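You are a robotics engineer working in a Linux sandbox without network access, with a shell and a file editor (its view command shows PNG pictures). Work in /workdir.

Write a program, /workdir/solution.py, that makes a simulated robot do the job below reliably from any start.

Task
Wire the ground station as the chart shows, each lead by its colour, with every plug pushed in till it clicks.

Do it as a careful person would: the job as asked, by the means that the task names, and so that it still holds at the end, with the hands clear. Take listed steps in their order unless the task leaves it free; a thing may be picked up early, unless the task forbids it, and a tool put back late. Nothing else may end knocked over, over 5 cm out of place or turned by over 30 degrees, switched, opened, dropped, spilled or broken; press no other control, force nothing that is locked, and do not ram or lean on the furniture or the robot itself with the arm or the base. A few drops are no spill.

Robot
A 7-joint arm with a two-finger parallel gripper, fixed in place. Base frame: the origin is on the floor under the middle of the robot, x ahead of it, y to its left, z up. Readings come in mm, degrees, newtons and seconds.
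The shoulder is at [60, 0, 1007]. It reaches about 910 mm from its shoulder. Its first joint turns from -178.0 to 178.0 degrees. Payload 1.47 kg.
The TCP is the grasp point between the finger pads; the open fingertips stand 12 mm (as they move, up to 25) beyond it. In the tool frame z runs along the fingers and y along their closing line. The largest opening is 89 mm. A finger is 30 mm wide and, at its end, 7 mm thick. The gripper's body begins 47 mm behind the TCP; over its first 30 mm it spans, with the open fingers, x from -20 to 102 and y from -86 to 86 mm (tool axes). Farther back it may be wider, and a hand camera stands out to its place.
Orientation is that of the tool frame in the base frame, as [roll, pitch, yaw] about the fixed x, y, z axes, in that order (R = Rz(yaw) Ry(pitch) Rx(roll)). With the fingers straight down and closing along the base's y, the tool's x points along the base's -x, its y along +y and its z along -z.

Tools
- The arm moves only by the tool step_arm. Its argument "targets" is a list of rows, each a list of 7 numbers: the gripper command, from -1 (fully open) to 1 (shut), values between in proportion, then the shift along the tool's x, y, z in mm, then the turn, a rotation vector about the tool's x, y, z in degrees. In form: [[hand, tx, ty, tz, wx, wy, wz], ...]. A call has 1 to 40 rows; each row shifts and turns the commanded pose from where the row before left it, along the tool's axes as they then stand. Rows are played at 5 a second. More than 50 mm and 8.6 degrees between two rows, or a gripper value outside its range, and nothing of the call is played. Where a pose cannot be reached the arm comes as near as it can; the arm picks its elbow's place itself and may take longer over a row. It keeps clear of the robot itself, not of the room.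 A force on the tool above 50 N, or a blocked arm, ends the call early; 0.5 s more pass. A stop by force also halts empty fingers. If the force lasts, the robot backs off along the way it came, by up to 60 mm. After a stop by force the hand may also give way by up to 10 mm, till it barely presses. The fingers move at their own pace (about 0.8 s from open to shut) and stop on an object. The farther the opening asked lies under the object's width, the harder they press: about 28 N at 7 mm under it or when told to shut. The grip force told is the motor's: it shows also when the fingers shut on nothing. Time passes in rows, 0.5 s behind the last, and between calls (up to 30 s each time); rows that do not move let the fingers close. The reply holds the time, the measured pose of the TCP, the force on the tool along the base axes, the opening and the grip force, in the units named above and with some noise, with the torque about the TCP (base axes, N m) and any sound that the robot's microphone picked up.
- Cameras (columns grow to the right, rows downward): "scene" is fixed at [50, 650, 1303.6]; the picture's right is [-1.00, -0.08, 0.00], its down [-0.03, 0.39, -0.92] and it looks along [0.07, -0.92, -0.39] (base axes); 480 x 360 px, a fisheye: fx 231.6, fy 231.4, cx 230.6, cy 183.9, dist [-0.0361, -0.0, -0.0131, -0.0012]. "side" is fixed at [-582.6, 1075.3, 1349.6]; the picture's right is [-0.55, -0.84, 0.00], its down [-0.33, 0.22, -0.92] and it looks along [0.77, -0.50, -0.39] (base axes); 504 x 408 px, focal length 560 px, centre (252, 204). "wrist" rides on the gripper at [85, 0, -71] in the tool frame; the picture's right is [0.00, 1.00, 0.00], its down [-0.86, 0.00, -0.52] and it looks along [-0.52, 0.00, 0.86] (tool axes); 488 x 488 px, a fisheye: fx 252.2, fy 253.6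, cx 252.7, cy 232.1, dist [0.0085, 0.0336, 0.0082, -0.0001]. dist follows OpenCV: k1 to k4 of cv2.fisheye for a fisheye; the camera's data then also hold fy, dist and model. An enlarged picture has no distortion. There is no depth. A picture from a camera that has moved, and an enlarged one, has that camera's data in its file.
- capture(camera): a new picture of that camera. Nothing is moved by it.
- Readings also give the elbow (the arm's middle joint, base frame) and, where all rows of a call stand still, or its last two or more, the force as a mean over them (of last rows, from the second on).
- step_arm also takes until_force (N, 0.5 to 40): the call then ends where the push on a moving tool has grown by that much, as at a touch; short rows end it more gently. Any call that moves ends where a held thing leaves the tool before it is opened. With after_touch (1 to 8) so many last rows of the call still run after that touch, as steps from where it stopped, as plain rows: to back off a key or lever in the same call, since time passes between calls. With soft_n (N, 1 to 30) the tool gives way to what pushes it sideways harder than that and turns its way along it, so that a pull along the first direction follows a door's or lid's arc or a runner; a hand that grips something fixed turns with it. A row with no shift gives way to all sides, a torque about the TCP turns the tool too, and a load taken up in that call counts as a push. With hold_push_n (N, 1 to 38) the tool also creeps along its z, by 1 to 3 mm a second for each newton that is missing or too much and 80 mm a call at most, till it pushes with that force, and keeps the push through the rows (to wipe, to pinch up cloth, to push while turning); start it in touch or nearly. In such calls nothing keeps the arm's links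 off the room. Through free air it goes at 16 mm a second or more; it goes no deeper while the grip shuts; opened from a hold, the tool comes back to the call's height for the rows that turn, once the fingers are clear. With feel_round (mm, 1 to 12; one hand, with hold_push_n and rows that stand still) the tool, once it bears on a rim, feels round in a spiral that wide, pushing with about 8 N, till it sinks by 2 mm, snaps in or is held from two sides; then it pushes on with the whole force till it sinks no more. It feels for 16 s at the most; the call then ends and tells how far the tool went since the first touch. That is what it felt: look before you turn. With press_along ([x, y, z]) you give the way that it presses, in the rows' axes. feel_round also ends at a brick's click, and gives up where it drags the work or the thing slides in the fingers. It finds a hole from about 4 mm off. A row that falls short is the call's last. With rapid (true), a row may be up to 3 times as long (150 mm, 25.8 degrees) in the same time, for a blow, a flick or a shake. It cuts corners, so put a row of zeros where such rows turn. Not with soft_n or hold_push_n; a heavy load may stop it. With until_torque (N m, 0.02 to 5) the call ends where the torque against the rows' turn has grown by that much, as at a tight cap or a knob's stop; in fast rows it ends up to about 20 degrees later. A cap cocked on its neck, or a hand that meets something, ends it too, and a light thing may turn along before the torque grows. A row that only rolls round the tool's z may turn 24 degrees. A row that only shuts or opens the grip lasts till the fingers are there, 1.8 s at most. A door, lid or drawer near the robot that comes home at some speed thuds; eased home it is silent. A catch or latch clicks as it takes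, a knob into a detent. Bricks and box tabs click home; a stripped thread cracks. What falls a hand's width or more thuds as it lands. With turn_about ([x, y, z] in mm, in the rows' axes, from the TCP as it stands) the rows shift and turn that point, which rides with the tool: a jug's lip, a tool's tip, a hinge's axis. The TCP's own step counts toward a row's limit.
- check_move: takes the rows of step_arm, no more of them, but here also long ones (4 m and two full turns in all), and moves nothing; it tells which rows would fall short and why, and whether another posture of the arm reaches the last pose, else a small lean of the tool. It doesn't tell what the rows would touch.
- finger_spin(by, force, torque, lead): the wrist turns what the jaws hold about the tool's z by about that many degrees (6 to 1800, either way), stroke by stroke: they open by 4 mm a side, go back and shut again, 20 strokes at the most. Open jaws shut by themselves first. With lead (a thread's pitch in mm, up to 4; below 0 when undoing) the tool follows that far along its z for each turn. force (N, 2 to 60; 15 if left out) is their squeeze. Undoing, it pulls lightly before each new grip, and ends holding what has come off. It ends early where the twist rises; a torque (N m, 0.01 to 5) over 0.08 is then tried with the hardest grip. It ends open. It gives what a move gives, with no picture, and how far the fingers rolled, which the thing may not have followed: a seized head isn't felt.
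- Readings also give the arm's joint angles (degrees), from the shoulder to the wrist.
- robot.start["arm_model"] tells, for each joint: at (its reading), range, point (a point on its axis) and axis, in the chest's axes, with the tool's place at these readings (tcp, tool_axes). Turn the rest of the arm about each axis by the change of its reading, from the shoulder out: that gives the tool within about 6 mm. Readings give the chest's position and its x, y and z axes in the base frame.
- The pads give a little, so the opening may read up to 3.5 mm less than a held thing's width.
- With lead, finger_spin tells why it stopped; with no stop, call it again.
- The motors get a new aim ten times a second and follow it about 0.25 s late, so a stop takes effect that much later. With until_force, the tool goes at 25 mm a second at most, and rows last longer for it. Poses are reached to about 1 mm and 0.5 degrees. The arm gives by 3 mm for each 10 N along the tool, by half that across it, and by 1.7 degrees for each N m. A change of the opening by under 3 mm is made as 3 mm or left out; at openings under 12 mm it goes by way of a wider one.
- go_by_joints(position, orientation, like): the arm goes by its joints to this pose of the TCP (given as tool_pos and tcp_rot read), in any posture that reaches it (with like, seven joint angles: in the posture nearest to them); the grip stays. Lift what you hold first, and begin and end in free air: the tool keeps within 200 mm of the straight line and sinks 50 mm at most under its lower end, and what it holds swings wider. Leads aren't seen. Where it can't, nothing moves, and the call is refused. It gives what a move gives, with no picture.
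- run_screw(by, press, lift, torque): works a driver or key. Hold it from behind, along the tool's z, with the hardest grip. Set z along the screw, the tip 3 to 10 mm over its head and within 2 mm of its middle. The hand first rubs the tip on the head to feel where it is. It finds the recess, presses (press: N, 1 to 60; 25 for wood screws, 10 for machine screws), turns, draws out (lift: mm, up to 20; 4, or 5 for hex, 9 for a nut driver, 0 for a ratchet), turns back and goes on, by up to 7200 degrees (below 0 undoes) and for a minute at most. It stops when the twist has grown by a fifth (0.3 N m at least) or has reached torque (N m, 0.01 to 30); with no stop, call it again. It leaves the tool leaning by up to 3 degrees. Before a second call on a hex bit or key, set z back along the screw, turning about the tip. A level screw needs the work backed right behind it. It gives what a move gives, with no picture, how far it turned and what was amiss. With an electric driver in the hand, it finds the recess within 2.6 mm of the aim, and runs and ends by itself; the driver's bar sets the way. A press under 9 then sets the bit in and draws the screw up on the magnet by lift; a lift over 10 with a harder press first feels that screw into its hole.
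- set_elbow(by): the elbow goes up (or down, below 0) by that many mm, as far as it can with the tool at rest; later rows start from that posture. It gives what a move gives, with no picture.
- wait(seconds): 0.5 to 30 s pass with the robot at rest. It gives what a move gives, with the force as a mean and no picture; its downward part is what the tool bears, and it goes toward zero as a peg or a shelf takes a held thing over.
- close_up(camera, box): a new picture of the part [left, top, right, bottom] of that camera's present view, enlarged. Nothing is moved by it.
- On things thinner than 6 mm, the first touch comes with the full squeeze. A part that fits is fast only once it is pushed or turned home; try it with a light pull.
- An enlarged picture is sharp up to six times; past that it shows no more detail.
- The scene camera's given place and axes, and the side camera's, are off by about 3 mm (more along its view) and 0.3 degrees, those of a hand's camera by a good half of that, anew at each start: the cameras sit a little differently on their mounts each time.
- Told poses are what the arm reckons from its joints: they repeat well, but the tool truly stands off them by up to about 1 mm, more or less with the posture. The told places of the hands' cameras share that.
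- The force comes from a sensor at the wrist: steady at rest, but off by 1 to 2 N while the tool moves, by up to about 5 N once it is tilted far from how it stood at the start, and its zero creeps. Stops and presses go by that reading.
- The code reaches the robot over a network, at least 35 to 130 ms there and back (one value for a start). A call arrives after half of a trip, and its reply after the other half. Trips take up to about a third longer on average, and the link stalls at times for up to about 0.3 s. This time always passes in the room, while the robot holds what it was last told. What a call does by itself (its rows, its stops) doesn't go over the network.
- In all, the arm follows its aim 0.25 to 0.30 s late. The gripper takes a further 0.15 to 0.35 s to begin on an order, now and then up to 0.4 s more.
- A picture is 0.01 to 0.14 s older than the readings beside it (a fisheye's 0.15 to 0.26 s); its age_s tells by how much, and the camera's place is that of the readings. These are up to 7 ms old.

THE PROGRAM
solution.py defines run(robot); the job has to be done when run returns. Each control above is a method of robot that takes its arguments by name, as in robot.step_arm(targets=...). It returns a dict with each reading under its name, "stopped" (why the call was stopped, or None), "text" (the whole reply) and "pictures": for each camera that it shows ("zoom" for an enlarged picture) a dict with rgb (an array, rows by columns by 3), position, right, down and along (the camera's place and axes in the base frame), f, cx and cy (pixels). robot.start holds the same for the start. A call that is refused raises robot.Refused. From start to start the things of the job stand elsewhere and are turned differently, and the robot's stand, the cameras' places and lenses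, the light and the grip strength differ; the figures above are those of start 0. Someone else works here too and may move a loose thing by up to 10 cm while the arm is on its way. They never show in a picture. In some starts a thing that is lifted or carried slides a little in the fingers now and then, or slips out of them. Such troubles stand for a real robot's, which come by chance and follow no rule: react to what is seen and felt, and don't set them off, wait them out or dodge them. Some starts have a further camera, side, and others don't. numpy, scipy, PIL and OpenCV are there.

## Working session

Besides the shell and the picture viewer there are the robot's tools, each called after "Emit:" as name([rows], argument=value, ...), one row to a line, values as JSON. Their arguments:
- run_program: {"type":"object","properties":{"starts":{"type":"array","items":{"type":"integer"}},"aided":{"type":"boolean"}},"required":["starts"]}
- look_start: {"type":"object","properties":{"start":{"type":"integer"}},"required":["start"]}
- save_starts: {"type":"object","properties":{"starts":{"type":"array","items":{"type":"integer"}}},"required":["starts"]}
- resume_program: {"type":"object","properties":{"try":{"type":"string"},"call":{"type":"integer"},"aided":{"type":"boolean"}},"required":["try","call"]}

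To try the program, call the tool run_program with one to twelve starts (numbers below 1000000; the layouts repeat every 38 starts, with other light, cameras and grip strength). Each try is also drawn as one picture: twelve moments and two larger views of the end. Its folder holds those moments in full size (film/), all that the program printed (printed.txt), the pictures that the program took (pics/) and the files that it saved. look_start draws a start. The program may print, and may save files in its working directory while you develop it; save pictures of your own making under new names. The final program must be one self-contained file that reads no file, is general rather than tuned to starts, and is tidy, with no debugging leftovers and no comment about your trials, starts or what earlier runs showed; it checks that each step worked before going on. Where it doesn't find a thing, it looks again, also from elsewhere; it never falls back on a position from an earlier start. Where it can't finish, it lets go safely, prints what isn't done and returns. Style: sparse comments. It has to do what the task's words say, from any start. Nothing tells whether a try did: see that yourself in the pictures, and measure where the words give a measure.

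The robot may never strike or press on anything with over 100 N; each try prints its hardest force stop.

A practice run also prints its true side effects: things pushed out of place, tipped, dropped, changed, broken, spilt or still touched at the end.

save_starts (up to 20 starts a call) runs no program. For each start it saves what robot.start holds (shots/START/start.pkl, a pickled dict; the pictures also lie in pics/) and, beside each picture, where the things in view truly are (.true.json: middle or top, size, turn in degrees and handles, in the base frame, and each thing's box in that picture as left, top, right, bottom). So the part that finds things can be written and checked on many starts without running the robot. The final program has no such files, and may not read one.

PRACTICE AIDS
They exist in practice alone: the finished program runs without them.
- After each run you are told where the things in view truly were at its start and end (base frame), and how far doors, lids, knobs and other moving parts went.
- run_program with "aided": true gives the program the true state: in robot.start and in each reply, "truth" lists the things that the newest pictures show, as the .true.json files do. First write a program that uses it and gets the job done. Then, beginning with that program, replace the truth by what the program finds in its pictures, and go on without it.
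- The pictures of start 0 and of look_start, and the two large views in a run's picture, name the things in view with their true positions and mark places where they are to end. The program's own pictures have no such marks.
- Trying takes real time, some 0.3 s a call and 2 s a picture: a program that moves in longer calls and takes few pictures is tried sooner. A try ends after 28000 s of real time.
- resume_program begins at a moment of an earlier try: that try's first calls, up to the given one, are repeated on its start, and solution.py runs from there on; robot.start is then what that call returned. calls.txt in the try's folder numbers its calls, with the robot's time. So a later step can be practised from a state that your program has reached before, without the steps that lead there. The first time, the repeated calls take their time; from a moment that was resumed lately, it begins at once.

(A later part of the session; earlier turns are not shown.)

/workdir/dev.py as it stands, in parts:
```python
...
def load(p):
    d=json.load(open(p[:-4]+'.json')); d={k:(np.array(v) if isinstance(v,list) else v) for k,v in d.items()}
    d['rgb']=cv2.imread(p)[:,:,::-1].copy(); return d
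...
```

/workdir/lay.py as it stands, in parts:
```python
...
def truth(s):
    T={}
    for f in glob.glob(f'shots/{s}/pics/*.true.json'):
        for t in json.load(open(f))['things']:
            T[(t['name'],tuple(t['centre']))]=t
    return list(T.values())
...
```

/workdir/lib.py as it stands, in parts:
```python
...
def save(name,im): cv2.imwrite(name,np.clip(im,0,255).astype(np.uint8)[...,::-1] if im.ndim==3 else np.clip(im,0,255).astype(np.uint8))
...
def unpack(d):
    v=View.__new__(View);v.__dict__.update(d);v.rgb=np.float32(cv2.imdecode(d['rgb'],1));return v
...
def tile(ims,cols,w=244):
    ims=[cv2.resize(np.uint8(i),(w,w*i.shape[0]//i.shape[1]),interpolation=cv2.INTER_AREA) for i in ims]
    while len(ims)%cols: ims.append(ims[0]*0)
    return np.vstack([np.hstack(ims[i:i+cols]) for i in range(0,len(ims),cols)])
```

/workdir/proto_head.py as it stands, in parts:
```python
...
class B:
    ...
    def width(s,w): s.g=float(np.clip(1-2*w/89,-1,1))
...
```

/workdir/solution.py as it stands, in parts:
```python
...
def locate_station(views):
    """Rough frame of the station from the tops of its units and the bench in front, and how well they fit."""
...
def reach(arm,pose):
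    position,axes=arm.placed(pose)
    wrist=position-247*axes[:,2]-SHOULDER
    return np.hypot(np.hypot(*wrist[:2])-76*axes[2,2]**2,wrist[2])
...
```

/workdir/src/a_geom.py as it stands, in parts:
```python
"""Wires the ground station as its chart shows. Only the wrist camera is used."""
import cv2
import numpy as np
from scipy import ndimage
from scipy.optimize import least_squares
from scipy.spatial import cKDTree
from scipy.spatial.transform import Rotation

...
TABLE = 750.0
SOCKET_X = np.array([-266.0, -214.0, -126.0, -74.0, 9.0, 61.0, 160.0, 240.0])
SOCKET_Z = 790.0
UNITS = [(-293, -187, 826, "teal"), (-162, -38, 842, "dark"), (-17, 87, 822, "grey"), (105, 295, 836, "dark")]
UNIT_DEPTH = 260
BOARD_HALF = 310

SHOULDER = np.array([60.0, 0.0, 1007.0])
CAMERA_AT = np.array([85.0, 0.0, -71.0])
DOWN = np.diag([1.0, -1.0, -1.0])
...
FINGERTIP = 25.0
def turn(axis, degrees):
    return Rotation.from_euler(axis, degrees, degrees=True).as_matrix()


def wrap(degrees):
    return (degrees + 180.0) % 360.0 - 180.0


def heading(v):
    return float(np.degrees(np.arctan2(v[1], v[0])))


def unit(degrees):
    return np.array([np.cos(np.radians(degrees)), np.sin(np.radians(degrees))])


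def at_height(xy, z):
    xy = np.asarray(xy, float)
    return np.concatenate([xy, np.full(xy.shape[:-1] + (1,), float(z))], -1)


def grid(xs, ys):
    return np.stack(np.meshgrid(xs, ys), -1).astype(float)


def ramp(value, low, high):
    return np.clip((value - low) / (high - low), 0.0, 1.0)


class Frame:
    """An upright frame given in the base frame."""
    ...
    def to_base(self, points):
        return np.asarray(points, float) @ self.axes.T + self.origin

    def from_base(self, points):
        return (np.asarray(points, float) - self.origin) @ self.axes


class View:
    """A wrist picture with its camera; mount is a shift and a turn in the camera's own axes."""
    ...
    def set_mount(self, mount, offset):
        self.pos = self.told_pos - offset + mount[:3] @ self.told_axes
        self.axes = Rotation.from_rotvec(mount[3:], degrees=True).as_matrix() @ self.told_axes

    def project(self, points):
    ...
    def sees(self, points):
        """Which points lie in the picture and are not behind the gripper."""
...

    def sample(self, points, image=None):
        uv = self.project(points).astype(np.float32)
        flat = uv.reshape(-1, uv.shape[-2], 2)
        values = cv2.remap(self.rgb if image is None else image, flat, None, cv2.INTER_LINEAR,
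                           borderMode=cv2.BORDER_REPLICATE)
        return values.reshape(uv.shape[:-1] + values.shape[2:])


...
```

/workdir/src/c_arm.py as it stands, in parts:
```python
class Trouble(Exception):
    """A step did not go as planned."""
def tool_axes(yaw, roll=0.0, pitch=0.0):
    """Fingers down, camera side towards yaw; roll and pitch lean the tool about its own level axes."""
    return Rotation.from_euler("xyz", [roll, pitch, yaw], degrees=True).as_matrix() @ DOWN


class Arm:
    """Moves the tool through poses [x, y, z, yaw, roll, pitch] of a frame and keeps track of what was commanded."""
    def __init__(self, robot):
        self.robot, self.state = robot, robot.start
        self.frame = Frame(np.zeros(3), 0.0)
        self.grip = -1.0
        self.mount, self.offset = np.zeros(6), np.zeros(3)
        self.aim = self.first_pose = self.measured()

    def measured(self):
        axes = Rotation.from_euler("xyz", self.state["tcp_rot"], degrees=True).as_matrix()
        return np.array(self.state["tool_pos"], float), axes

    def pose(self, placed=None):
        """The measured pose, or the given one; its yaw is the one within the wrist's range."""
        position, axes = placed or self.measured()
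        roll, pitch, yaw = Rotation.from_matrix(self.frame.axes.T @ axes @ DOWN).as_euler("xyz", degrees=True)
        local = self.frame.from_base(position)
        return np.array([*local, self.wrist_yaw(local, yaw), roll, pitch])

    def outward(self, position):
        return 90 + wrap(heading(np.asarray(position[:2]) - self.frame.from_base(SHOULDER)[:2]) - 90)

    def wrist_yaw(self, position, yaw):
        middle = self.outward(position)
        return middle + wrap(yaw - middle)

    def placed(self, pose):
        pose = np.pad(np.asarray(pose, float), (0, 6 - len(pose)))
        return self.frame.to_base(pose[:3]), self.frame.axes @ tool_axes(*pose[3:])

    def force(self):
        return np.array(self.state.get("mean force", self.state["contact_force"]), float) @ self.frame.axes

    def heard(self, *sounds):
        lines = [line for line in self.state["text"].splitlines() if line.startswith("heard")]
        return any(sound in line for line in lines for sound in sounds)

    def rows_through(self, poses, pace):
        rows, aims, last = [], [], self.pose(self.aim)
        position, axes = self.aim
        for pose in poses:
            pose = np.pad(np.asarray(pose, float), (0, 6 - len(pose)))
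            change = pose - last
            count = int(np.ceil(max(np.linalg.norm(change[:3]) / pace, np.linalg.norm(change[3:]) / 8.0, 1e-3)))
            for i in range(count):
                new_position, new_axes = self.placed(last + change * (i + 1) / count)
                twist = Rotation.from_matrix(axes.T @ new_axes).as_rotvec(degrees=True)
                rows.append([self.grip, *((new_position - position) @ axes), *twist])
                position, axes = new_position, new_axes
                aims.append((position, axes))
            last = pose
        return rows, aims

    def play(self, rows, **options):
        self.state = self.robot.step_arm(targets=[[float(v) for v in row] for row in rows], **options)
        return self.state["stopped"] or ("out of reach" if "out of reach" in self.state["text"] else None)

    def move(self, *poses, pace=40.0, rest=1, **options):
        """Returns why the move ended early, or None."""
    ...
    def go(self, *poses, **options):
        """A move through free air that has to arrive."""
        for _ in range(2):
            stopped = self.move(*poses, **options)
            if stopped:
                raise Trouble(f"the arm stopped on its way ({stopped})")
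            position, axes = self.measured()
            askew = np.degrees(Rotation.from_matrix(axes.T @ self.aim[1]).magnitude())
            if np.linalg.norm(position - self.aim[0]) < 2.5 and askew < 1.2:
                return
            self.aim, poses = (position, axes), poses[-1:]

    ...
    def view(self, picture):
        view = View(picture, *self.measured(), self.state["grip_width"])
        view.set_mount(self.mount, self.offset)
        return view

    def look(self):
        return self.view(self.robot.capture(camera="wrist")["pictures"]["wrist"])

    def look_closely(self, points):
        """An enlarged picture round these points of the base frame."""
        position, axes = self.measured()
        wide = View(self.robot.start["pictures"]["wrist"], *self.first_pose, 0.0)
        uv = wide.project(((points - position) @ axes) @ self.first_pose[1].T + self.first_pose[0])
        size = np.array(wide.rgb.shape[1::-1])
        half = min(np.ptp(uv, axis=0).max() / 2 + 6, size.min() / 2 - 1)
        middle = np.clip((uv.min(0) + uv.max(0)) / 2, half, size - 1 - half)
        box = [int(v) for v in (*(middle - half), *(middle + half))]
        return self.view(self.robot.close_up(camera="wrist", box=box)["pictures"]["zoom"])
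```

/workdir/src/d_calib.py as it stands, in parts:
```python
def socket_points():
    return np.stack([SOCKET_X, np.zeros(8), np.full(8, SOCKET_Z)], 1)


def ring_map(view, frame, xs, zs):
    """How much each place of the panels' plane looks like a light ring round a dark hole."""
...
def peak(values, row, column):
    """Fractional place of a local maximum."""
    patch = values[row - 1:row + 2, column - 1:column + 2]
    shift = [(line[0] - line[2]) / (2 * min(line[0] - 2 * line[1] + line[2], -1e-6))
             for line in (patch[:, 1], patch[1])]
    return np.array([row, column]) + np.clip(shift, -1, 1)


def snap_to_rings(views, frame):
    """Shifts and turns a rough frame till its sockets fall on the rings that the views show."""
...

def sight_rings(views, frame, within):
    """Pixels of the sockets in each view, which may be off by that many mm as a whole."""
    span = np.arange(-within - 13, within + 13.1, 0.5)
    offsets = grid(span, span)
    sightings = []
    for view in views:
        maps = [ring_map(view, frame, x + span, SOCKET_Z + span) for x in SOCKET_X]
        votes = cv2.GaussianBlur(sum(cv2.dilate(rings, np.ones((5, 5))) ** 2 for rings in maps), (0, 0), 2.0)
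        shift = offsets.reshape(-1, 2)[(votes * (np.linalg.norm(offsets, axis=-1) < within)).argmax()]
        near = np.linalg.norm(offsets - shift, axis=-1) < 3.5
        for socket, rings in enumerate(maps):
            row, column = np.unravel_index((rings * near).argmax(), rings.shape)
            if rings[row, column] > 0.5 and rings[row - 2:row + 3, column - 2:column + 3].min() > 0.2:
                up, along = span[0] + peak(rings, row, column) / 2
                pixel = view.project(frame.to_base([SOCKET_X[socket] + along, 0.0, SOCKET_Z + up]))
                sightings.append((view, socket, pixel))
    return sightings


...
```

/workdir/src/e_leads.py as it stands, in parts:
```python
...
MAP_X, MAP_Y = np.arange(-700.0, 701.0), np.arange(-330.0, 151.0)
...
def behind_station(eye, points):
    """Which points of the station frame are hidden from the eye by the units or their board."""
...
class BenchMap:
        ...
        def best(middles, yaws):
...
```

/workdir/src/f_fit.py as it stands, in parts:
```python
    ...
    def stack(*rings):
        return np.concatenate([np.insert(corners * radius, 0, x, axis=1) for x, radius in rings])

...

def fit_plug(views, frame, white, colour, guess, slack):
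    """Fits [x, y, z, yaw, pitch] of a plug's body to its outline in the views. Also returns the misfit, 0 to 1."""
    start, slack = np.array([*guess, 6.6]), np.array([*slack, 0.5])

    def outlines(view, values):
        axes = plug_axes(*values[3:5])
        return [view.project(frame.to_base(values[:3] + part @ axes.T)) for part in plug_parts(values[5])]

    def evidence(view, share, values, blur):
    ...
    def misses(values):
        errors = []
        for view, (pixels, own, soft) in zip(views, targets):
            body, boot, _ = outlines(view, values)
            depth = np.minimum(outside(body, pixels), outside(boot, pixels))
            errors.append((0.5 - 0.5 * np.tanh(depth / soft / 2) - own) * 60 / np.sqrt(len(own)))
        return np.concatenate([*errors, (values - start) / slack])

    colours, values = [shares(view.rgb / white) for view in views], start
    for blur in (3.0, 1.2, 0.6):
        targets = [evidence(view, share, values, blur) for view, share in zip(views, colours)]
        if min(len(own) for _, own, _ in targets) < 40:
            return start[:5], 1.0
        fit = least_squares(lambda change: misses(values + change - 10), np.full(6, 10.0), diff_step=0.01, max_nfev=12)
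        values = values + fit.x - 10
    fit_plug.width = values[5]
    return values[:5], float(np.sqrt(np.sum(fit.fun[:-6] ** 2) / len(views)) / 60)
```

```bash
cd /workdir && cat lay.py | head -50; ls pics | head -80; ls shots | tr '\n' ' '; ls runs | tr '\n' ' '
```

```text
import pickle,json,glob
exec(open('src/a_geom.py').read())
def truth(s):
    T={}
    for f in glob.glob(f'shots/{s}/pics/*.true.json'):
        for t in json.load(open(f))['things']:
            T[(t['name'],tuple(t['centre']))]=t
    return list(T.values())
def frame_of(T):
    st=[t for t in T if t['name']=='ground station'][0]
    return Frame([*(np.array(st['centre'][:2])-140*unit(st['yaw']+90)),0],st['yaw'])
if __name__=='__main__':
    out={}
    for s in range(38):
        T=truth(s)
        try: F=frame_of(T)
        except IndexError: print(s,'none');continue
        out[s]=(F.origin.tolist(),F.yaw)
        line=f'{s:2d} R{np.round(F.from_base(SHOULDER)[:2]).astype(int)}'
        for c in ('red','yellow','green','blue'):
            P=sorted([(*F.from_base(t['centre']),wrap(t['yaw']+90-F.yaw)) for t in T if t['name']==c+' plug'])
            line+=' '+c[0].upper()+''.join(f'({p[0]:.0f},{p[1]:.0f}{"^" if p[2]>757.5 else ""})' for p in P)
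        print(line)
    json.dump(out,open('frames.json','w'))
0 1 10 11 12 13 14 15 16 17 18 19 2 20 21 22 23 24 25 26 27 28 29 3 30 31 32 33 34 35 36 37 4 5 6 7 8 9 003_start0 004_start0 005_start0 006_start0 007_start0 007_start10 007_start11 007_start17 007_start18 007_start19 007_start20 007_start28 007_start29 007_start36 007_start5 007_start7 008_start0 008_start29 008_start37 009_start27 009_start29 009_start37 009_start75 010_start37 011_start29 012_start16 012_start27 012_start37 013_start38 013_start41 013_start43 013_start48 013_start55 013_start56 013_start62 013_start74 
```

```bash
cd /workdir && cat > t9.py <<'E'
from lib import *
ims=[]
for s in (38,41,43,48,55,56,62,74):
    D=pickle.load(open(f'runs/013_start{s}/data.pkl','rb'));F=Frame(*D['F'])
    V=[unpack(d) for d in D['top']]
    pts=at_height(grid(MAP_X,MAP_Y),754);acc=np.zeros(pts.shape);best=np.full(pts.shape[:2],1e9)
    for v in V:
        eye=F.from_base(v.pos);seen=v.sees(F.to_base(pts));d=np.linalg.norm(pts-eye,axis=-1)+1e4*behind_station(eye,pts)
        m=seen&(d<best);acc[m]=v.sample(F.to_base(pts))[m];best[m]=d[m]
    ims.append(acc[::-1])
save('pics/t9.png',tile(ims,2,900))
E
python3 t9.py
```

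```text
(no output)
```

View /workdir/pics/t9.png

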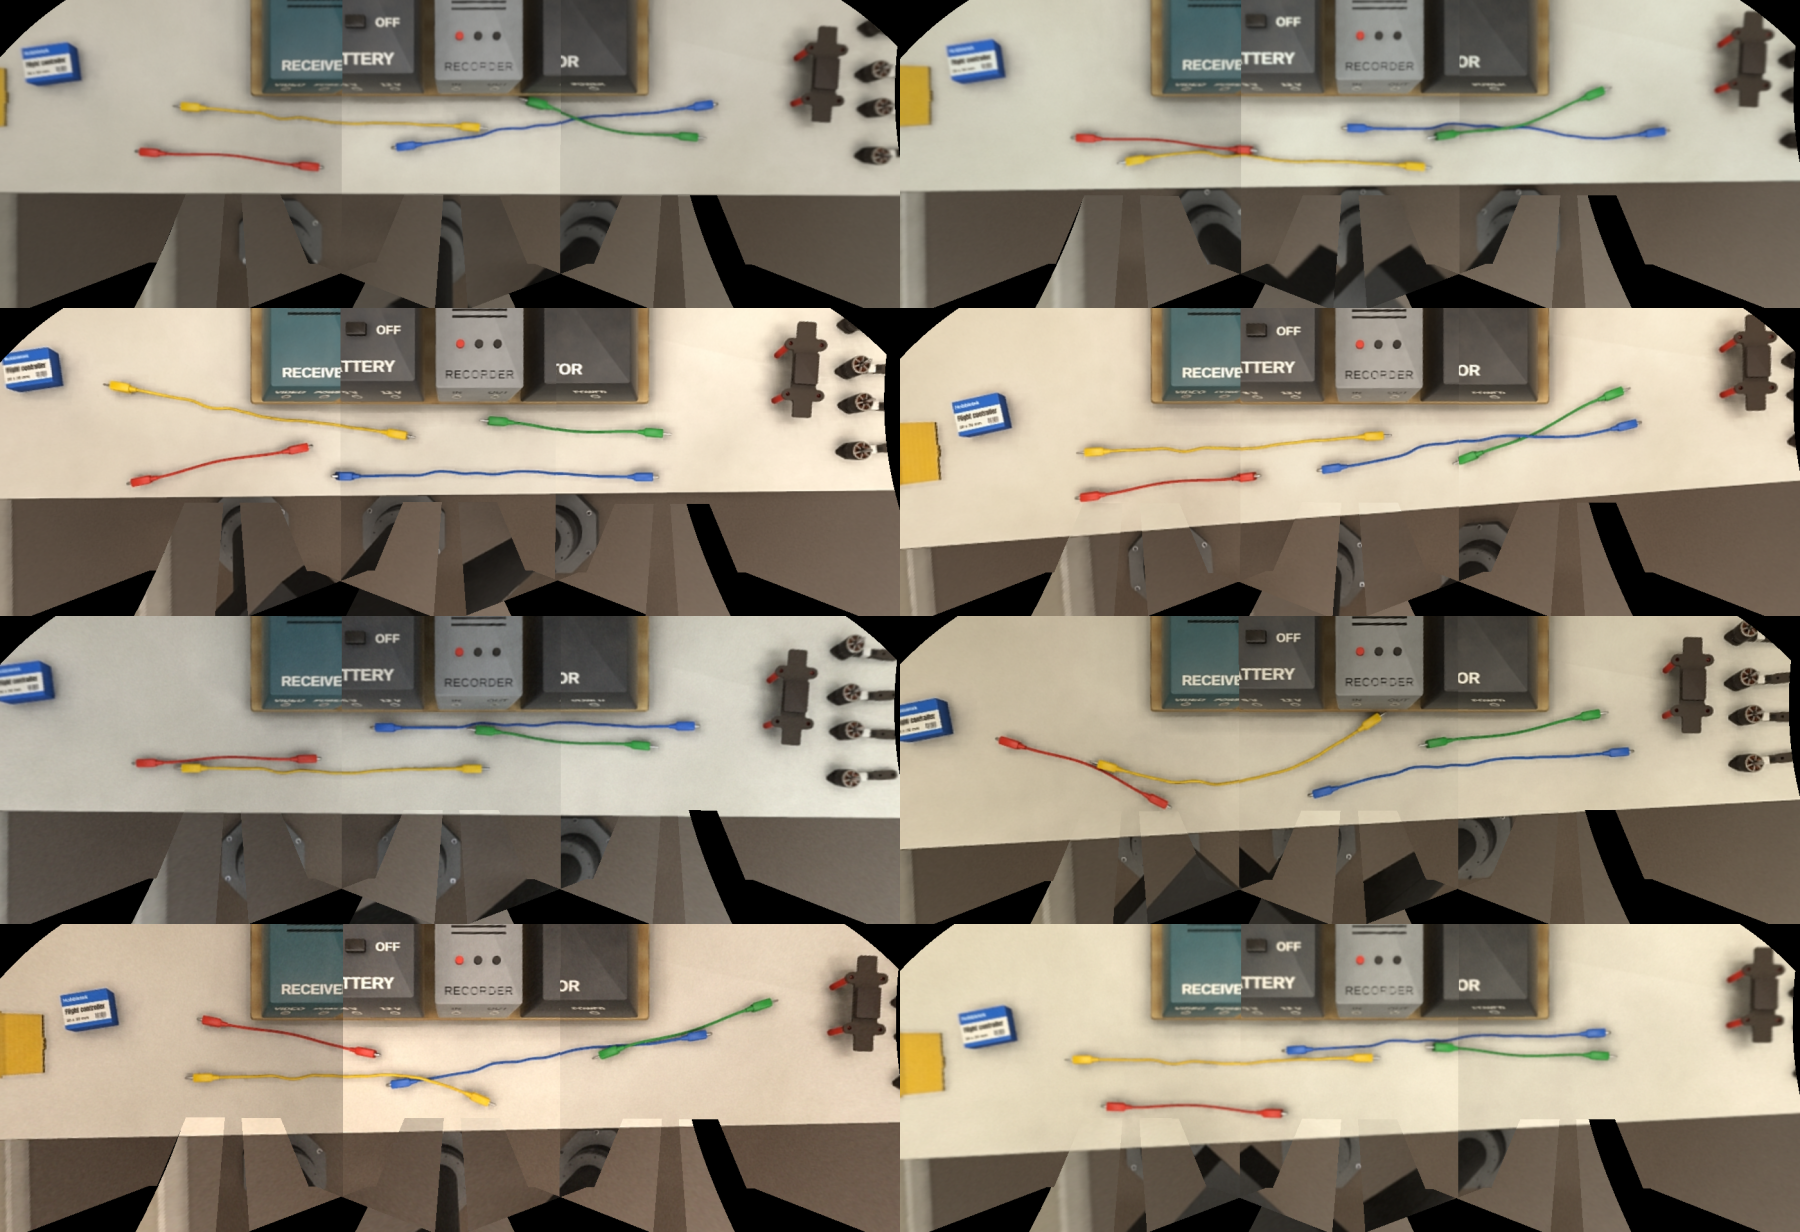

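```bash
cd /workdir && python3 lay.py; ls shots/0 shots/0/pics; cat shots/0/pics/000_wrist.true.json | head -c 2500
```

```text
 0 R[ -31 -560] R(-465,-90)(-221,-110) Y(-404,-20)(33,-49) G(132,-11)(374,-63) B(-66,-78)
1 none
2 none
3 none
4 none
5 none
6 none
 7 R[-211 -421] R(-472,-29)(-239,-102) Y(-389,-40)(48,-77) G(182,-77)(430,-58) B(46,-34)(509,5)
8 none
9 none
10 none
11 none
12 none
13 none
14 none
15 R[-160 -458] R(-492,-129)(-247,-117) Y(-474,2)(-40,-57) G(59,-29)(306,-56) B(-100,-115)(344,-11)
16 R[ -75 -480] R(-432,-108)(-188,-91) Y(-446,-7)(-11,-61) G(108,-38)(351,-74) B(-87,-86)(377,-114)
17 none
18 none
19 none
20 none
21 R[ -98 -591] R(-416,-171)(-179,-113) Y(-335,-101)(104,-84) G(49,-50)(298,-43) B(29,-144)(476,-14)
22 none
23 none
24 none
25 none
26 none
27 R[ -44 -432] R(-401,-176)(-164,-114) Y(-398,-56)(41,-72) G(187,-72)(426,-2) B(-45,-116)(419,-87)
28 R[-127 -431] R(-350,-94)(-107,-120) Y(-288,-30)(147,-93) G(231,-47)(457,56) B(-136,-39)(325,-97)
29 R[-137 -394] R(-395,-82)(-151,-93) Y(-415,-22)(23,-59) G(136,-58)(384,-73) B(-79,-124)(385,-154)
30 none
31 none
32 none
33 none
34 none
35 none
36 none
37 R[-142 -446] R(-473,-74)(-231,-110) Y(-456,-25)(-21,-89) G(123,-74)(372,-100) B(-138,-102)(325,-149)
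shots/0:
pics
start.pkl

shots/0/pics:
000_scene.json
000_scene.png
000_scene.true.json
000_side.json
000_side.png
000_side.true.json
000_wrist.json
000_wrist.png
000_wrist.true.json
{"time_s": 0.0, "things": [{"name": "red lead", "centre": [167.0, 548.0, 754.0], "corners": [[229.0, 470.0, 756.0], [229.0, 470.0, 756.0], [100.0, 622.0, 756.0], [100.0, 622.0, 756.0]], "top_z": 757.0, "box": [323, 57, 443, 159]}, {"name": "red plug", "centre": [86.0, 639.0, 756.0], "size": [13.0, 13.0, 48.0], "yaw": 40.0, "tilt": 90, "foot_top_z": [750.0, 763.0], "box": [421, 53, 455, 86]}, {"name": "red plug", "centre": [244.0, 453.0, 756.0], "size": [13.0, 13.0, 48.0], "yaw": -140.0, "tilt": 90, "foot_top_z": [750.0, 763.0], "box": [305, 144, 334, 167]}, {"name": "yellow lead", "centre": [321.0, 479.0, 753.0], "corners": [[451.0, 334.0, 757.0], [451.0, 334.0, 757.0], [195.0, 628.0, 757.0], [195.0, 628.0, 757.0]], "top_z": 757.0, "box": [244, 120, 428, 266]}, {"name": "yellow plug", "centre": [178.0, 646.0, 756.0], "size": [13.0, 13.0, 53.0], "yaw": 41.0, "tilt": 90, "foot_top_z": [750.0, 763.0], "box": [416, 112, 447, 142]}, {"name": "yellow plug", "centre": [467.0, 316.0, 756.0], "size": [13.0, 13.0, 53.0], "yaw": -139.0, "tilt": 90, "foot_top_z": [750.0, 763.0], "box": [224, 263, 245, 279]}, {"name": "green lead", "centre": [622.0, 164.0, 755.0], "corners": [[682.0, 84.0, 756.0], [682.0, 84.0, 756.0], [574.0, 251.0, 758.0], [574.0, 251.0, 758.0]], "top_z": 758.0, "box": [164, 307, 207, 325]}, {"name": "green plug", "centre": [563.0, 273.0, 757.0], "size": [13.0, 13.0, 53.0], "yaw": 28.0, "tilt": 88, "foot_top_z": [749.0, 765.0], "box": [206, 300, 227, 311]}, {"name": "green plug", "centre": [698.0, 65.0, 757.0], "size": [13.0, 13.0, 53.0], "yaw": -140.0, "tilt": 91, "foot_top_z": [750.0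, 763.0]}, {"name": "blue lead", "centre": [563.0, 227.0, 753.0], "corners": [[393.0, 352.0, 756.0], [728.0, 98.0, 756.0], [728.0, 98.0, 756.0], [393.0, 352.0, 756.0]], "top_z": 756.0, "box": [153, 239, 253, 348]}, {"name": "blue plug", "centre": [376.0, 365.0, 756.0], "size": [13.0, 13.0, 48.0], "yaw": 53.0, "tilt": 90, "foot_top_z": [750.0, 763.0], "box": [251, 221, 270, 242]}, {"name": "ground station", "centre": [577.0, 473.0, 848.0], "size": [620.0, 280.0, 196.0], "yaw": -45.0, "tilt": 0, "foot_top_z": [750.0, 946.0], "box": [170, 166, 460, 390]}]}
```

```bash
cd /workdir && cat > t9.py <<'E'
from lib import *
ims=[]
for s in (38,41,43,48,55,56,62,74):
    D=pickle.load(open(f'runs/013_start{s}/data.pkl','rb'));F=Frame(*D['F'])
    v=unpack(D['chart'][0]);ims.append(v.rgb[:330])
save('pics/t9.png',tile(ims,4,400))
import lay
fr=json.load(open('frames.json'));N={}
for s,(o,y) in fr.items():
    F=Frame(o,y)
    for t in lay.truth(int(s)):
        if 'plug' in t['name'] or 'lead' in t['name']: continue
        N.setdefault(t['name'],[]).append([*F.from_base(t['centre']),*(t.get('size') or [0,0,0]),(t.get('foot_top_z') or [0,0])[1],wrap(t.get('yaw',0)-y)])
for n,a in N.items():
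    a=np.array(a);print(n,len(a),a.min(0).round(),a.max(0).round())
E
python3 t9.py
```

```text
ground station 9 [ -0. 140. 848. 620. 280. 196. 946.   0.] [  0. 140. 848. 620. 280. 196. 946.   0.]
wiring chart 1 [ -65.  409.  883.  420.  193.  265. 1015.    1.] [ -65.  409.  883.  420.  193.  265. 1015.    1.]
controller box 1 [-604.   68.  759.   70.   52.   18.  768.    5.] [-604.   68.  759.   70.   52.   18.  768.    5.]
```

View /workdir/pics/t9.png

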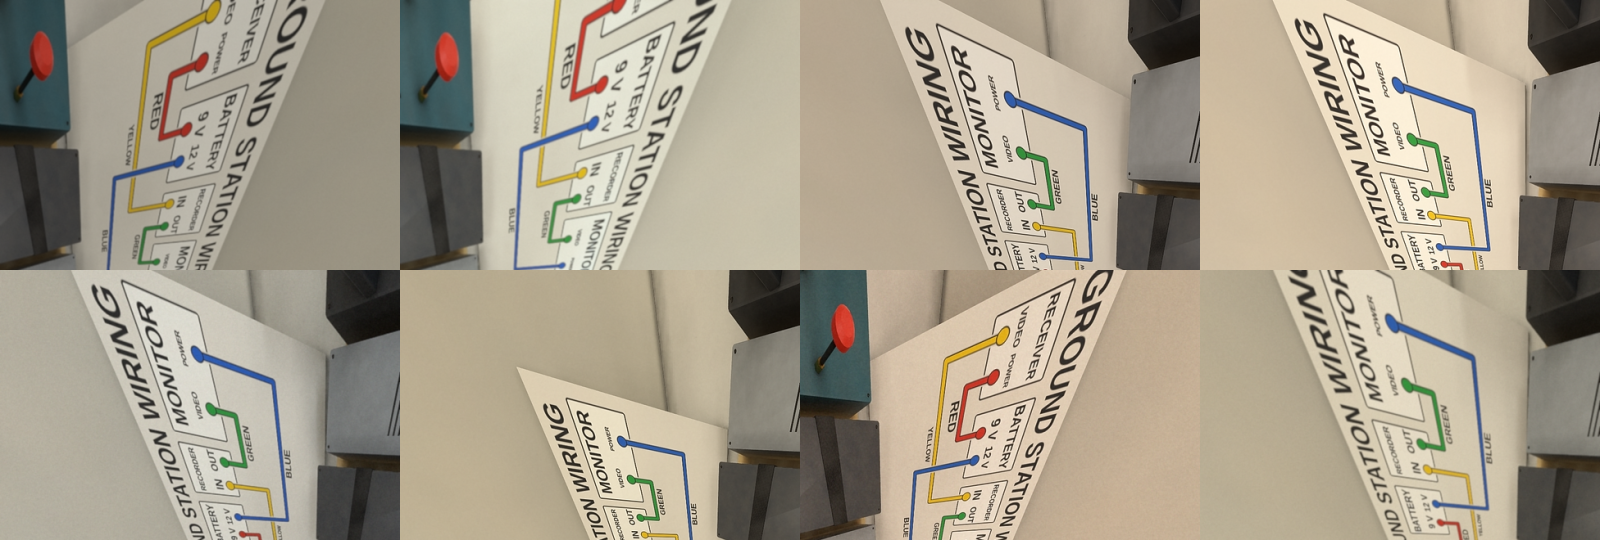

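```bash
cd /workdir && cp -r src src_old && python3 - <<'E'
import re
s=open('src/c_arm.py').read()
s=s.replace('''    return Rotation.from_euler("xyz", [roll, pitch, yaw], degrees=True).as_matrix() @ DOWN
''','''    return Rotation.from_euler("ZXY", [yaw, roll, pitch], degrees=True).as_matrix() @ DOWN
''')
s=s.replace('''        roll, pitch, yaw = Rotation.from_matrix(self.frame.axes.T @ axes @ DOWN).as_euler("xyz", degrees=True)
''','''        yaw, roll, pitch = Rotation.from_matrix(self.frame.axes.T @ axes @ DOWN).as_euler("ZXY", degrees=True)
''')
s=s.replace('''        self.grip = -1.0
''','''        self.grip, self.sounds = -1.0, ""
''')
s=s.replace('''    def outward(self, position):
        return 90 + wrap(heading(np.asarray(position[:2]) - self.frame.from_base(SHOULDER)[:2]) - 90)
''','''    def shoulder(self):
        return self.frame.from_base(SHOULDER)

    def outward(self, position):
        return 90 + wrap(heading(np.asarray(position[:2]) - self.shoulder()[:2]) - 90)
''')
s=s.replace('''    def force(self):''','''    def stretch(self, pose):
        """How far the wrist would be from the shoulder."""
        position, axes = self.placed(pose)
        wrist = position - 247 * axes[:, 2] - SHOULDER
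        return np.hypot(np.hypot(*wrist[:2]) - 76 * axes[2, 2] ** 2, wrist[2])

    def reaches(self, pose):
        return self.stretch(pose) < LONGEST_STRETCH and abs(wrap(pose[3] - self.outward(pose))) < 165

    def camera_pose(self, x, y, z, yaw, roll=0.0, pitch=0.0):
        """The pose that puts the camera there, or as near as the arm reaches."""
        pose = np.array([*([x, y, z] - tool_axes(yaw, roll, pitch) @ CAMERA_AT), yaw, roll, pitch])
        for _ in range(100):
            if self.stretch(pose) < LONGEST_STRETCH - 8:
                break
            inward = (self.shoulder() - pose[:3])[:2] * [1.0, 0.3]
            pose[:2] += 5 * inward / np.linalg.norm(inward)
        return pose

    def force(self):''')
s=s.replace('''    def heard(self, *sounds):
        lines = [line for line in self.state["text"].splitlines() if line.startswith("heard")]
        return any(sound in line for line in lines for sound in sounds)

''','''    def width(self):
        return self.state["grip_width"]

    def holds(self):
        return self.grip == 1.0 and self.width() > 1.5

''')
s=s.replace('''            change = pose - last
''','''            pose[3] = self.wrist_yaw(pose, pose[3])
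            change = pose - last
''')
s=s.replace('''        return self.state["stopped"] or (''','''        self.sounds += "".join(line for line in self.state["text"].splitlines() if line.startswith("heard"))
        note_reply(self)  # dev
        return self.state["stopped"] or (''')
s=s.replace('''        for _ in range(2):
            stopped = self.move(*poses, **options)
            if stopped:
                raise''','''        for _ in range(3):
            stopped = self.move(*poses, **options)
            if stopped and (self.grip == 1.0 or "left the tool" not in stopped):
                raise''')
s=s.replace('''        view = View(picture, *self.measured(), self.state["grip_width"])''','''        view = View(picture, *self.measured(), self.width())''')
s=s.replace('''    def look(self):
        return self.view(self.robot.capture(camera="wrist")["pictures"]["wrist"])
''','''    def look(self):
        return self.view(self.robot.capture(camera="wrist")["pictures"]["wrist"])

    def look_from(self, *camera):
        self.go(self.camera_pose(*camera), rest=2)
        return self.look()
''')
s=s.replace('''        """An enlarged picture round these points of the base frame."""
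        position, axes = self.measured()
''','''        """An enlarged picture round these points of the frame."""
        position, axes = self.measured()
        points = self.frame.to_base(points).reshape(-1, 3)
''')
open('src/c_arm.py','w').write(s)

s=open('src/a_geom.py').read()
s=s.replace('''CAMERA_AT =''','''LONGEST_STRETCH = 628.0
CAMERA_AT =''')
s=s.replace('UNIT_DEPTH = 260\n','')
s=s.replace('import cv2\n','from collections import Counter, namedtuple\n\nimport cv2\n').replace('from scipy.spatial import cKDTree\n','')
open('src/a_geom.py','w').write(s)

s=open('src/d_calib.py').read()
s=s[:s.index('def sight_rings')]+'''def sight_rings(views, frame, sockets, within):
    """Pixels of these sockets in each view, which may be off by that many mm as a whole."""
    span = np.arange(-within - 13, within + 13.1, 0.5)
    offsets = grid(span, span)
    sightings = []
    for view in views:
        maps = [ring_map(view, frame, SOCKET_X[socket] + span, SOCKET_Z + span) for socket in sockets]
        votes = cv2.GaussianBlur(sum(cv2.dilate(rings, np.ones((5, 5))) ** 2 for rings in maps), (0, 0), 2.0)
        shift = offsets.reshape(-1, 2)[(votes * (np.linalg.norm(offsets, axis=-1) < within)).argmax()]
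        near = np.linalg.norm(offsets - shift, axis=-1) < 3.5
        for socket, rings in zip(sockets, maps):
            row, column = np.unravel_index((rings * near).argmax(), rings.shape)
            if rings[row, column] > 0.5 and rings[row - 2:row + 3, column - 2:column + 3].min() > 0.2:
                up, along = span[0] + peak(rings, row, column) / 2
                pixel = view.project(frame.to_base([SOCKET_X[socket] + along, 0.0, SOCKET_Z + up]))
                sightings.append((view, socket, pixel))
    return sightings


def fit_station(views, start, sockets, mount, offset, slack):
    """Fits the station's frame and the camera's mount to the empty sockets in the views.

    slack tells how far the origin, the yaw and the mount may be off. Also returns the sockets that agree."""
    def apply(values):
        for view in views:
            view.set_mount(mount + values[4:], offset)
        return Frame(start.origin + values[:3], start.yaw + values[3])

    def misses(values):
        places = apply(values).to_base(socket_points())
        errors = [view.project(places[socket]) - pixel for view, socket, pixel in sightings]
        return np.concatenate([np.ravel(errors) / 0.5, values / slack])

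    values = np.zeros(10)
    for within in (13.0, 5.0, 2.0):
        sightings = sight_rings(views, apply(values), sockets, within)
        fit = least_squares(misses, values, loss="soft_l1", f_scale=1.5)
        values = fit.x
    errors = np.linalg.norm(fit.fun[:-10].reshape(-1, 2), axis=1)
    note("rings", [(s[1], round(e / 2, 1)) for s, e in zip(sightings, errors)], values[:4])  # dev
    return apply(values), mount + values[4:], {sighting[1] for sighting, error in zip(sightings, errors) if error < 2.5}
'''
open('src/d_calib.py','w').write(s)
s=open('src/f_fit.py').read()
s=s.replace('    fit_plug.width = values[5]\n','')
s=s.replace('def fit_plug(views, frame, white, colour, guess, slack):','def fit_plug(views, frame, colour, guess, slack):')
s=s.replace('[shares(view.rgb / white) for view in views]','[shares(view.rgb / view.white()) for view in views]')
open('src/f_fit.py','w').write(s)
s=open('src/a_geom.py').read()
s=s.replace('''    def sample(self, points, image=None):''','''    def white(self):
        """The colour of the bench, which is the large, bright and pale thing in the picture."""
        colours = self.rgb[::3, ::3].reshape(-1, 3)
        light = colours.min(1)
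        return np.maximum(np.median(colours[light >= 0.85 * np.percentile(light, 96)], 0), 1.0)

    def sample(self, points):''').replace('self.rgb if image is None else image, flat, None, cv2.INTER_LINEAR,\n                           borderMode','self.rgb, flat, None, cv2.INTER_LINEAR, borderMode')
open('src/a_geom.py','w').write(s)
E
cat > src/e_leads.py <<'E'


COLOURS = {"red": (0.96, 0.39, 0.36), "yellow": (1.07, 0.94, 0.32),
           "green": (0.36, 0.78, 0.43), "blue": (0.35, 0.54, 0.99)}
PLUG_Z = TABLE + 6.5
PLUG_HALF = 14.5
CORD_Z = TABLE + 2.0
MAP_X, MAP_Y = np.arange(-700.0, 701.0), np.arange(-330.0, 201.0)

Plug = namedtuple("Plug", "middle yaw cord")


def shares(colours):
    """For each lead, how much of its colour is in these values, which are relative to the bench's white."""
    chroma = colours - colours.mean(-1, keepdims=True)
    strength = np.linalg.norm(chroma, axis=-1) + 1e-6
    result = {}
    for name, colour in COLOURS.items():
        tint = np.float32(colour) - np.float32(colour).mean()
        along = chroma @ tint / np.linalg.norm(tint)
        result[name] = np.float32(along / np.linalg.norm(tint) * ramp(along / strength, 0.87, 0.95))
    return result


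def behind_station(eye, points):
    """Which points of the station frame are hidden from the eye by the units or their board."""
    hidden = np.zeros(points.shape[:-1], bool)
    for half, top in ((BOARD_HALF + 3, TABLE + 16), (BOARD_HALF - 13, 845)):
        for z in np.linspace(TABLE, top, 5):
            at = points + (eye - points) * np.maximum((z - points[..., 2:]) / (eye[2] - points[..., 2:]), 0)
            hidden |= (np.abs(at[..., 0]) < half) & (at[..., 1] > -1.5)
    return hidden


def thick(mask, width):
    disc = cv2.getStructuringElement(cv2.MORPH_ELLIPSE, (width, width))
    return cv2.morphologyEx(np.uint8(mask), cv2.MORPH_OPEN, disc) > 0


class Bench:
    """The bench as the views show it: a map in the station frame, a millimetre to a cell."""

    def __init__(self, views, frame, wired, xs=MAP_X, ys=MAP_Y):
        self.cells, self.wired = grid(xs, ys), wired
        points = at_height(self.cells, TABLE + 5)
        colours, nearest = np.zeros(points.shape, np.float32), np.full(points.shape[:2], np.inf)
        for view in views:
            eye = frame.from_base(view.pos)
            distance = np.linalg.norm(points - eye, axis=-1)
            use = view.sees(frame.to_base(points)) & ~behind_station(eye, points) & (distance < nearest)
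            colours[use], nearest[use] = view.sample(frame.to_base(points))[use] / view.white(), distance[use]
        self.seen, self.light, self.share = np.isfinite(nearest), colours.max(-1), shares(colours)
        self.bulky = thick(self.seen & (self.light < 0.38), 9)
        self.raised = np.zeros_like(self.seen)
        for socket, colour in wired.items():
            near = np.linalg.norm(self.cells - [SOCKET_X[socket], 0], axis=-1) < 135
            self.raised |= near & (self.share[colour] > 0.3)

    def read(self, layer, xy):
        xy = np.asarray(xy, float) - self.cells[0, 0]
        return ndimage.map_coordinates(np.float32(layer), [xy[..., 1], xy[..., 0]], order=1)

    def others(self, colour):
        return np.max([value for name, value in self.share.items() if name != colour], 0)

    def front_edge(self):
        """Offset and slope of the line where the bench ends."""
        xs = np.arange(-480, 481, 12.0)
        lines = grid(np.arange(-300, -90, 2.0), np.arange(-0.3, 0.3, 0.005)).reshape(-1, 2)
        on_line = np.stack(np.broadcast_arrays(xs, lines[:, :1] + lines[:, 1:] * xs), -1)
        step = self.read(self.light, on_line + [0, 4]) - self.read(self.light, on_line - [0, 4])
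        score = (np.clip(step, -0.25, 0.25) * (self.read(self.seen, on_line - [0, 6]) > 0.99)).mean(1)
        return lines[score.argmax()] if score.max() > 0.07 else np.array([-260.0, 0.0])

    def room(self, colour, shoulder):
        """How far each place is from other things, the panels, the edge and the end of the arm's reach."""
        x, y = np.moveaxis(self.cells, -1, 0)
        offset, slope = self.front_edge()
        limits = np.minimum.reduce([y - offset - slope * x - 4, 690 - np.hypot(x - shoulder[0], y - shoulder[1]),
                                    np.hypot(np.maximum(np.abs(x) - BOARD_HALF, 0), np.minimum(y, 0)) - 46])
        taken = (self.others(colour) > 0.3) | (self.bulky & (limits > 0))
        return np.minimum(ndimage.distance_transform_edt(~taken), limits)

    def follow(self, colour, start, direction):
        """Points of a cord, 5 mm apart, from the start onwards; it may pass under other leads."""
        own = np.minimum(self.share[colour], 0.8)
        trail = cv2.GaussianBlur(np.maximum(own, 0.35 * np.minimum(self.others(colour), 0.8)), (0, 0), 1.2)
        turns, ahead = np.arange(-36, 37, 3.0), np.array([5.0, 9.0, 13.0, 18.0])
        path, last_seen = [np.asarray(start, float)], 0
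        while len(path) < 110 and len(path) - last_seen < 12:
            rays = path[-1] + unit(direction + turns).T[:, None] * ahead[:, None]
            best = (self.read(trail, rays).mean(1) - 0.002 * np.abs(turns)).argmax()
            direction += turns[best]
            path.append(rays[best, 0])
            if self.read(own, path[-1:])[0] > 0.25:
                last_seen = len(path)
        return np.array(path[:max(last_seen, 1)])

    def plugs(self, colour):
        """The loose plugs of that colour, the plainest first."""
        own = np.minimum(self.share[colour] / 0.7, 1)
        covered = np.maximum(own, 0.6 * (self.others(colour) > 0.25))
        smooth = cv2.GaussianBlur(own, (0, 0), 4.0)
        rows, columns = np.nonzero((smooth > 0.5) & (smooth >= cv2.dilate(smooth, np.ones((15, 15)))))
        body, boot = grid(np.arange(-12, 13, 3), [-4, 0, 4]), grid([-19, -23, -27, -32], [0])
        flanks, front = grid(np.arange(-12, 13, 4), [-10.5, 10.5]), grid([19, 22], [-4, 0, 4])
        neck = grid([-22, -27], [-7, 7])

        def best(middles, yaws):
            axes = np.stack([unit(yaws).T, unit(yaws + 90).T], 1)

            def mean(layer, part):
                return self.read(layer, middles[:, None, None] + part.reshape(-1, 2) @ axes).mean(-1)

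            score = (0.75 * mean(covered, body) + 0.25 * mean(covered, boot) - 0.6 * mean(own, flanks)
                     - 0.3 * mean(own, front) - 0.3 * mean(own, neck))
            i, j = np.unravel_index(score.argmax(), score.shape)
            return score[i, j], middles[i], yaws[j]

        found = []
        for middle in self.cells[rows, columns][np.argsort(-smooth[rows, columns])[:25]]:
            _, middle, yaw = best(middle + grid(*[np.arange(-10, 11, 2.5)] * 2).reshape(-1, 2), np.arange(0, 360, 10.0))
            near = middle + grid(*[np.arange(-2, 2.1, 1)] * 2).reshape(-1, 2)
            found.append(best(near, yaw + np.arange(-8, 9, 2.0)))
        plugs = []
        seated = [(SOCKET_X[socket], -12) for socket in self.wired if self.wired[socket] == colour]
        for score, middle, yaw in sorted(found, key=lambda place: -place[0]):
            if score < 0.68 or any(np.linalg.norm(middle - at) < 30 for at in seated + [p.middle for p in plugs]):
                continue
            cord = self.follow(colour, middle - 20 * unit(yaw), yaw + 180)
            note("  plug", colour, round(float(score), 2), middle, wrap(yaw), len(cord) * 5, cord[-1])  # dev
            if np.linalg.norm(cord - middle, axis=1).max() > 90:
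                plugs.append(Plug(middle, yaw, cord))
        return plugs

    def round_about(self, colour, point, yaw, radius):
        """On how many sides a cord lies where the fingers would go; None where there's no getting at the point."""
        axes, along = np.array([unit(yaw), unit(yaw + 90)]), np.arange(-17, 18)

        def covers(layer, across):
            return (self.read(layer, point + grid(along, across) @ axes) > 0.5).sum() > 8

        others = self.others(colour) > 0.3
        if covers(others, np.arange(-radius + 2, radius - 1)):
            return None
        if covers(thick(others, 9) | self.bulky | (self.raised & others), np.arange(-18, 19)):
            return None
        own = self.share[colour] > 0.3
        return sum(covers(others, side * np.arange(radius - 1, 19)) or covers(own, side * np.arange(radius + 6, 19))
                   for side in (-1, 1))
E
cat > src/g_chart.py <<'E'


def chart_plane(step):
    """Points of the plane behind the station where the chart leans."""
    across, up = np.moveaxis(grid(np.arange(-380, 260, step), np.arange(-130, 170, step)), -1, 0)
    return np.stack([across, 405 + 0.545 * up, 883 + 0.839 * up], -1)


def read_chart(view, frame):
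    """For each colour, the two sockets that the chart joins with it, counted from the left; or None."""
    points = frame.to_base(chart_plane(1.0))
    dots = []
    for colour, share in shares(view.sample(points) / view.white()).items():
        share = cv2.GaussianBlur(share * view.sees(points), (0, 0), 1.0)
        labels, count = ndimage.label(share > 0.25)
        depth = ndimage.distance_transform_edt(labels > 0)
        pieces = np.arange(count + 1)
        is_line = ndimage.sum(labels > 0, labels, pieces) > 9 * ndimage.maximum(depth, labels, pieces) ** 2 + 60
        weight = cv2.GaussianBlur(np.float32(share * is_line[labels]), (0, 0), 4.5)
        for _ in range(2):
            row, column = np.unravel_index(weight.argmax(), weight.shape)
            if weight[row, column] < 0.15:
                return None
            dots.append((column, row, colour))
            cv2.circle(weight, (int(column), int(row)), 20, 0.0, -1)
    columns, rows, colours = zip(*sorted(dots))
    note("chart", sorted((int(c), int(r), n) for c, r, n in dots))  # dev
    if np.diff(columns).min() < 12 or np.abs(np.polyval(np.polyfit(columns, rows, 1), columns) - rows).max() > 9:
        return None
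    return {colour: [socket for socket in range(8) if colours[socket] == colour] for colour in COLOURS}
E
cat > src/h_grasp.py <<'E'


OPENING = 20.0
GRIP_BEHIND = 4.5
LEANS = sorted(((side * roll, pitch) for roll in (0, 8, 15, 22, 28, 34) for side in (-1, 1) for pitch in (0, -8, -15, -24)
                if np.hypot(roll, pitch) < 35), key=lambda lean: np.hypot(*lean))


def hand_points():
    """The skin of the nearly shut gripper and of its camera, in the tool's axes."""
    heights = np.array([0, 9, 18, 26, 33, 40, 47, 56, 62, 68, 80, 100])
    halves = np.interp(heights, [0, 18, 33, 47, 56, 68], [17, 24, 24.5, 30, 39.5, 62])
    fingers = [(x * (15 if height < 50 else 20), y * half, FINGERTIP - height)
               for height, half in zip(heights, halves) for x in (-1, 0, 1) for y in (-1, -0.5, 0, 0.5, 1)]
    camera = [(x, y, FINGERTIP - height) for x in (45, 75, 102) for y in (-45, 0, 45) for height in (72, 100)]
    return np.array(fingers + camera)


def hand_is_clear(pose, wired):
    x, y, z = (pose[:3] + hand_points() @ tool_axes(*pose[3:]).T).T
    blocks = [(left, right, 0, top) for left, right, top, _ in UNITS] + [(-BOARD_HALF, BOARD_HALF, 0, TABLE + 15)]
    blocks += [(SOCKET_X[socket] - 7, SOCKET_X[socket] + 7, -45, SOCKET_Z + 7) for socket in wired]
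    return not any(np.any((x > left - 3) & (x < right + 3) & (y > front - 3) & (z < top + 3))
                   for left, right, front, top in blocks)


class Grasp:
    """The fingers on a point of a lead's axis, which lies that deep between their tips."""

    def __init__(self, point, yaw, roll, pitch, gap):
        self.point, self.yaw, self.roll, self.pitch = point, yaw, roll, pitch
        upright = np.abs(tool_axes(yaw, roll, pitch)[2])
        self.depth = (point[2] - TABLE - gap - 15 * upright[0] - (OPENING / 2 + 7) * upright[1]) / upright[2]
        self.firm = False

    def pose(self, point, yaw, roll=0.0, nod=0.0):
        """The tool's pose that puts the held point there."""
        angles = [yaw, roll, self.pitch + nod]
        return np.array([*(point - (FINGERTIP - self.depth) * tool_axes(*angles)[:, 2]), *angles])

    def taking(self, short=0.0):
        along = tool_axes(self.yaw, self.roll, self.pitch)[:, 2]
        return self.pose(self.point - short * along, self.yaw, self.roll)

    def held_point(self, pose):
        return pose[:3] + (FINGERTIP - self.depth) * tool_axes(*pose[3:])[:, 2]


def find_grasp(arm, bench, colour, point, yaw):
    """The most upright grasp on a plug or a cord at that point, or None. A firm one serves to plug in."""
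    radius = min(point[2], PLUG_Z) - TABLE
    cords = bench.round_about(colour, point[:2], yaw, radius)
    if cords is None:
        return None
    grasps = []
    for facing in (yaw, yaw + 180):
        for roll, pitch in LEANS:
            gap = 5.0 if cords else 1.7 if radius > 4 and roll == pitch == 0 else 0.5
            grasp = Grasp(point, facing, roll, pitch, gap)
            if grasp.depth > -0.55 * radius and arm.reaches(grasp.taking()) and hand_is_clear(grasp.taking(), bench.wired):
                grasp.firm = facing == yaw and radius > 4 and cords < 2 and grasp.depth > 1.2 and pitch > -20
                grasps.append(grasp)
                break
    return max(grasps, key=lambda grasp: (grasp.firm, round(grasp.depth)), default=None)


def grasp_plug(arm, bench, colour, middle, yaw, z=PLUG_Z):
    return find_grasp(arm, bench, colour, at_height(middle - GRIP_BEHIND * unit(yaw), z), yaw)
E
cat > src/i_plan.py <<'E'


Step = namedtuple("Step", "colour socket side plug first")


def is_short(sockets):
    return np.ptp(SOCKET_X[sockets]) < 150


def course(step, sockets):
    """Roughly where the lead will run once that step is done."""
    x = SOCKET_X[step.socket]
    if is_short(sockets) or not step.first:
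        left, right = SOCKET_X[sockets]
        corners = [(left, 0), (left, -95), (left + 40, -130), (right - 40, -130), (right, -95), (right, 0)]
    else:
        corners = [(x, 0), (x, -85), (x - 50 * step.side, -120), step.plug.cord[-1]]
    return np.concatenate([np.linspace(a, b, 40) for a, b in zip(corners, corners[1:])])


def next_for(colour, sockets, plugs, wired):
    """Which plug of a lead goes in next. The first is the one that draws the cord along rather than shoving it."""
    sides = {socket: side for socket, side in zip(sockets, (-1, 1)) if socket not in wired}
    if len(sides) == 1:
        return Step(colour, *sides.popitem(), plugs[0], False)
    steps = []
    for plug, other in zip(plugs, plugs[::-1]):
        far_end = plug.cord[-1] if plug is other else other.middle
        side = 1 if plug.middle[0] > far_end[0] else -1
        steps.append(Step(colour, sockets[side > 0], side, plug, True))
    return max(steps, key=lambda step: step.side * (SOCKET_X[step.socket] - step.plug.middle[0]))


def burden(step, sockets, plugs):
    """How much that step would get in the way of the others."""
    if not step.first:
        return -5.0 if is_short(sockets) else 5.0
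    path = course(step, sockets)
    gaps = [np.linalg.norm(path - plug.middle, axis=1).min()
            for colour in plugs if colour != step.colour for plug in plugs[colour]]
    return sum(ramp(45.0 - gap, 0.0, 30.0) for gap in gaps)


def best_shift(bench, room, plug, point, anchor):
    """Where to move a point of a lead so that the plug comes to lie in the open, and how good that is."""
    moves = (np.array([20, 35, 50, 70, 95, 125])[:, None, None] * unit(np.arange(0, 360, 15.0)).T).reshape(-1, 2)
    span = np.linalg.norm(point - plug.middle)
    places = np.tile(plug.middle, (len(moves), 1))
    if span < 2 * GRIP_BEHIND:
        places, shoved = places + moves, np.maximum(-moves @ unit(plug.yaw), 0)
    else:
        shoved = np.abs(moves @ (point - plug.middle)) / span / 3
        for share in np.linspace(0.1, 1, 10):
            cord = point + share * moves - places
            places = places + cord * np.maximum(1 - span / np.linalg.norm(cord, axis=1, keepdims=True), 0)
    score = (np.minimum(bench.read(room, places), 28) + 2 * np.minimum(bench.read(room, point + moves) - 10, 0)
             - 0.04 * np.linalg.norm(moves, axis=1) - 0.12 * shoved - 0.02 * span
             - 30 * (np.linalg.norm(places - plug.middle, axis=1) < 15))
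    if anchor is not None:
        socket, slack = anchor
        score -= 1000 * (np.linalg.norm(point + moves - [SOCKET_X[socket], -30], axis=1) > slack)
    return score.max(), point + moves[score.argmax()]
E
cat > src/j_job.py <<'E'


TRAVEL_Z = 885.0
CARRY_Z = 815.0
LANE_Y = -80.0


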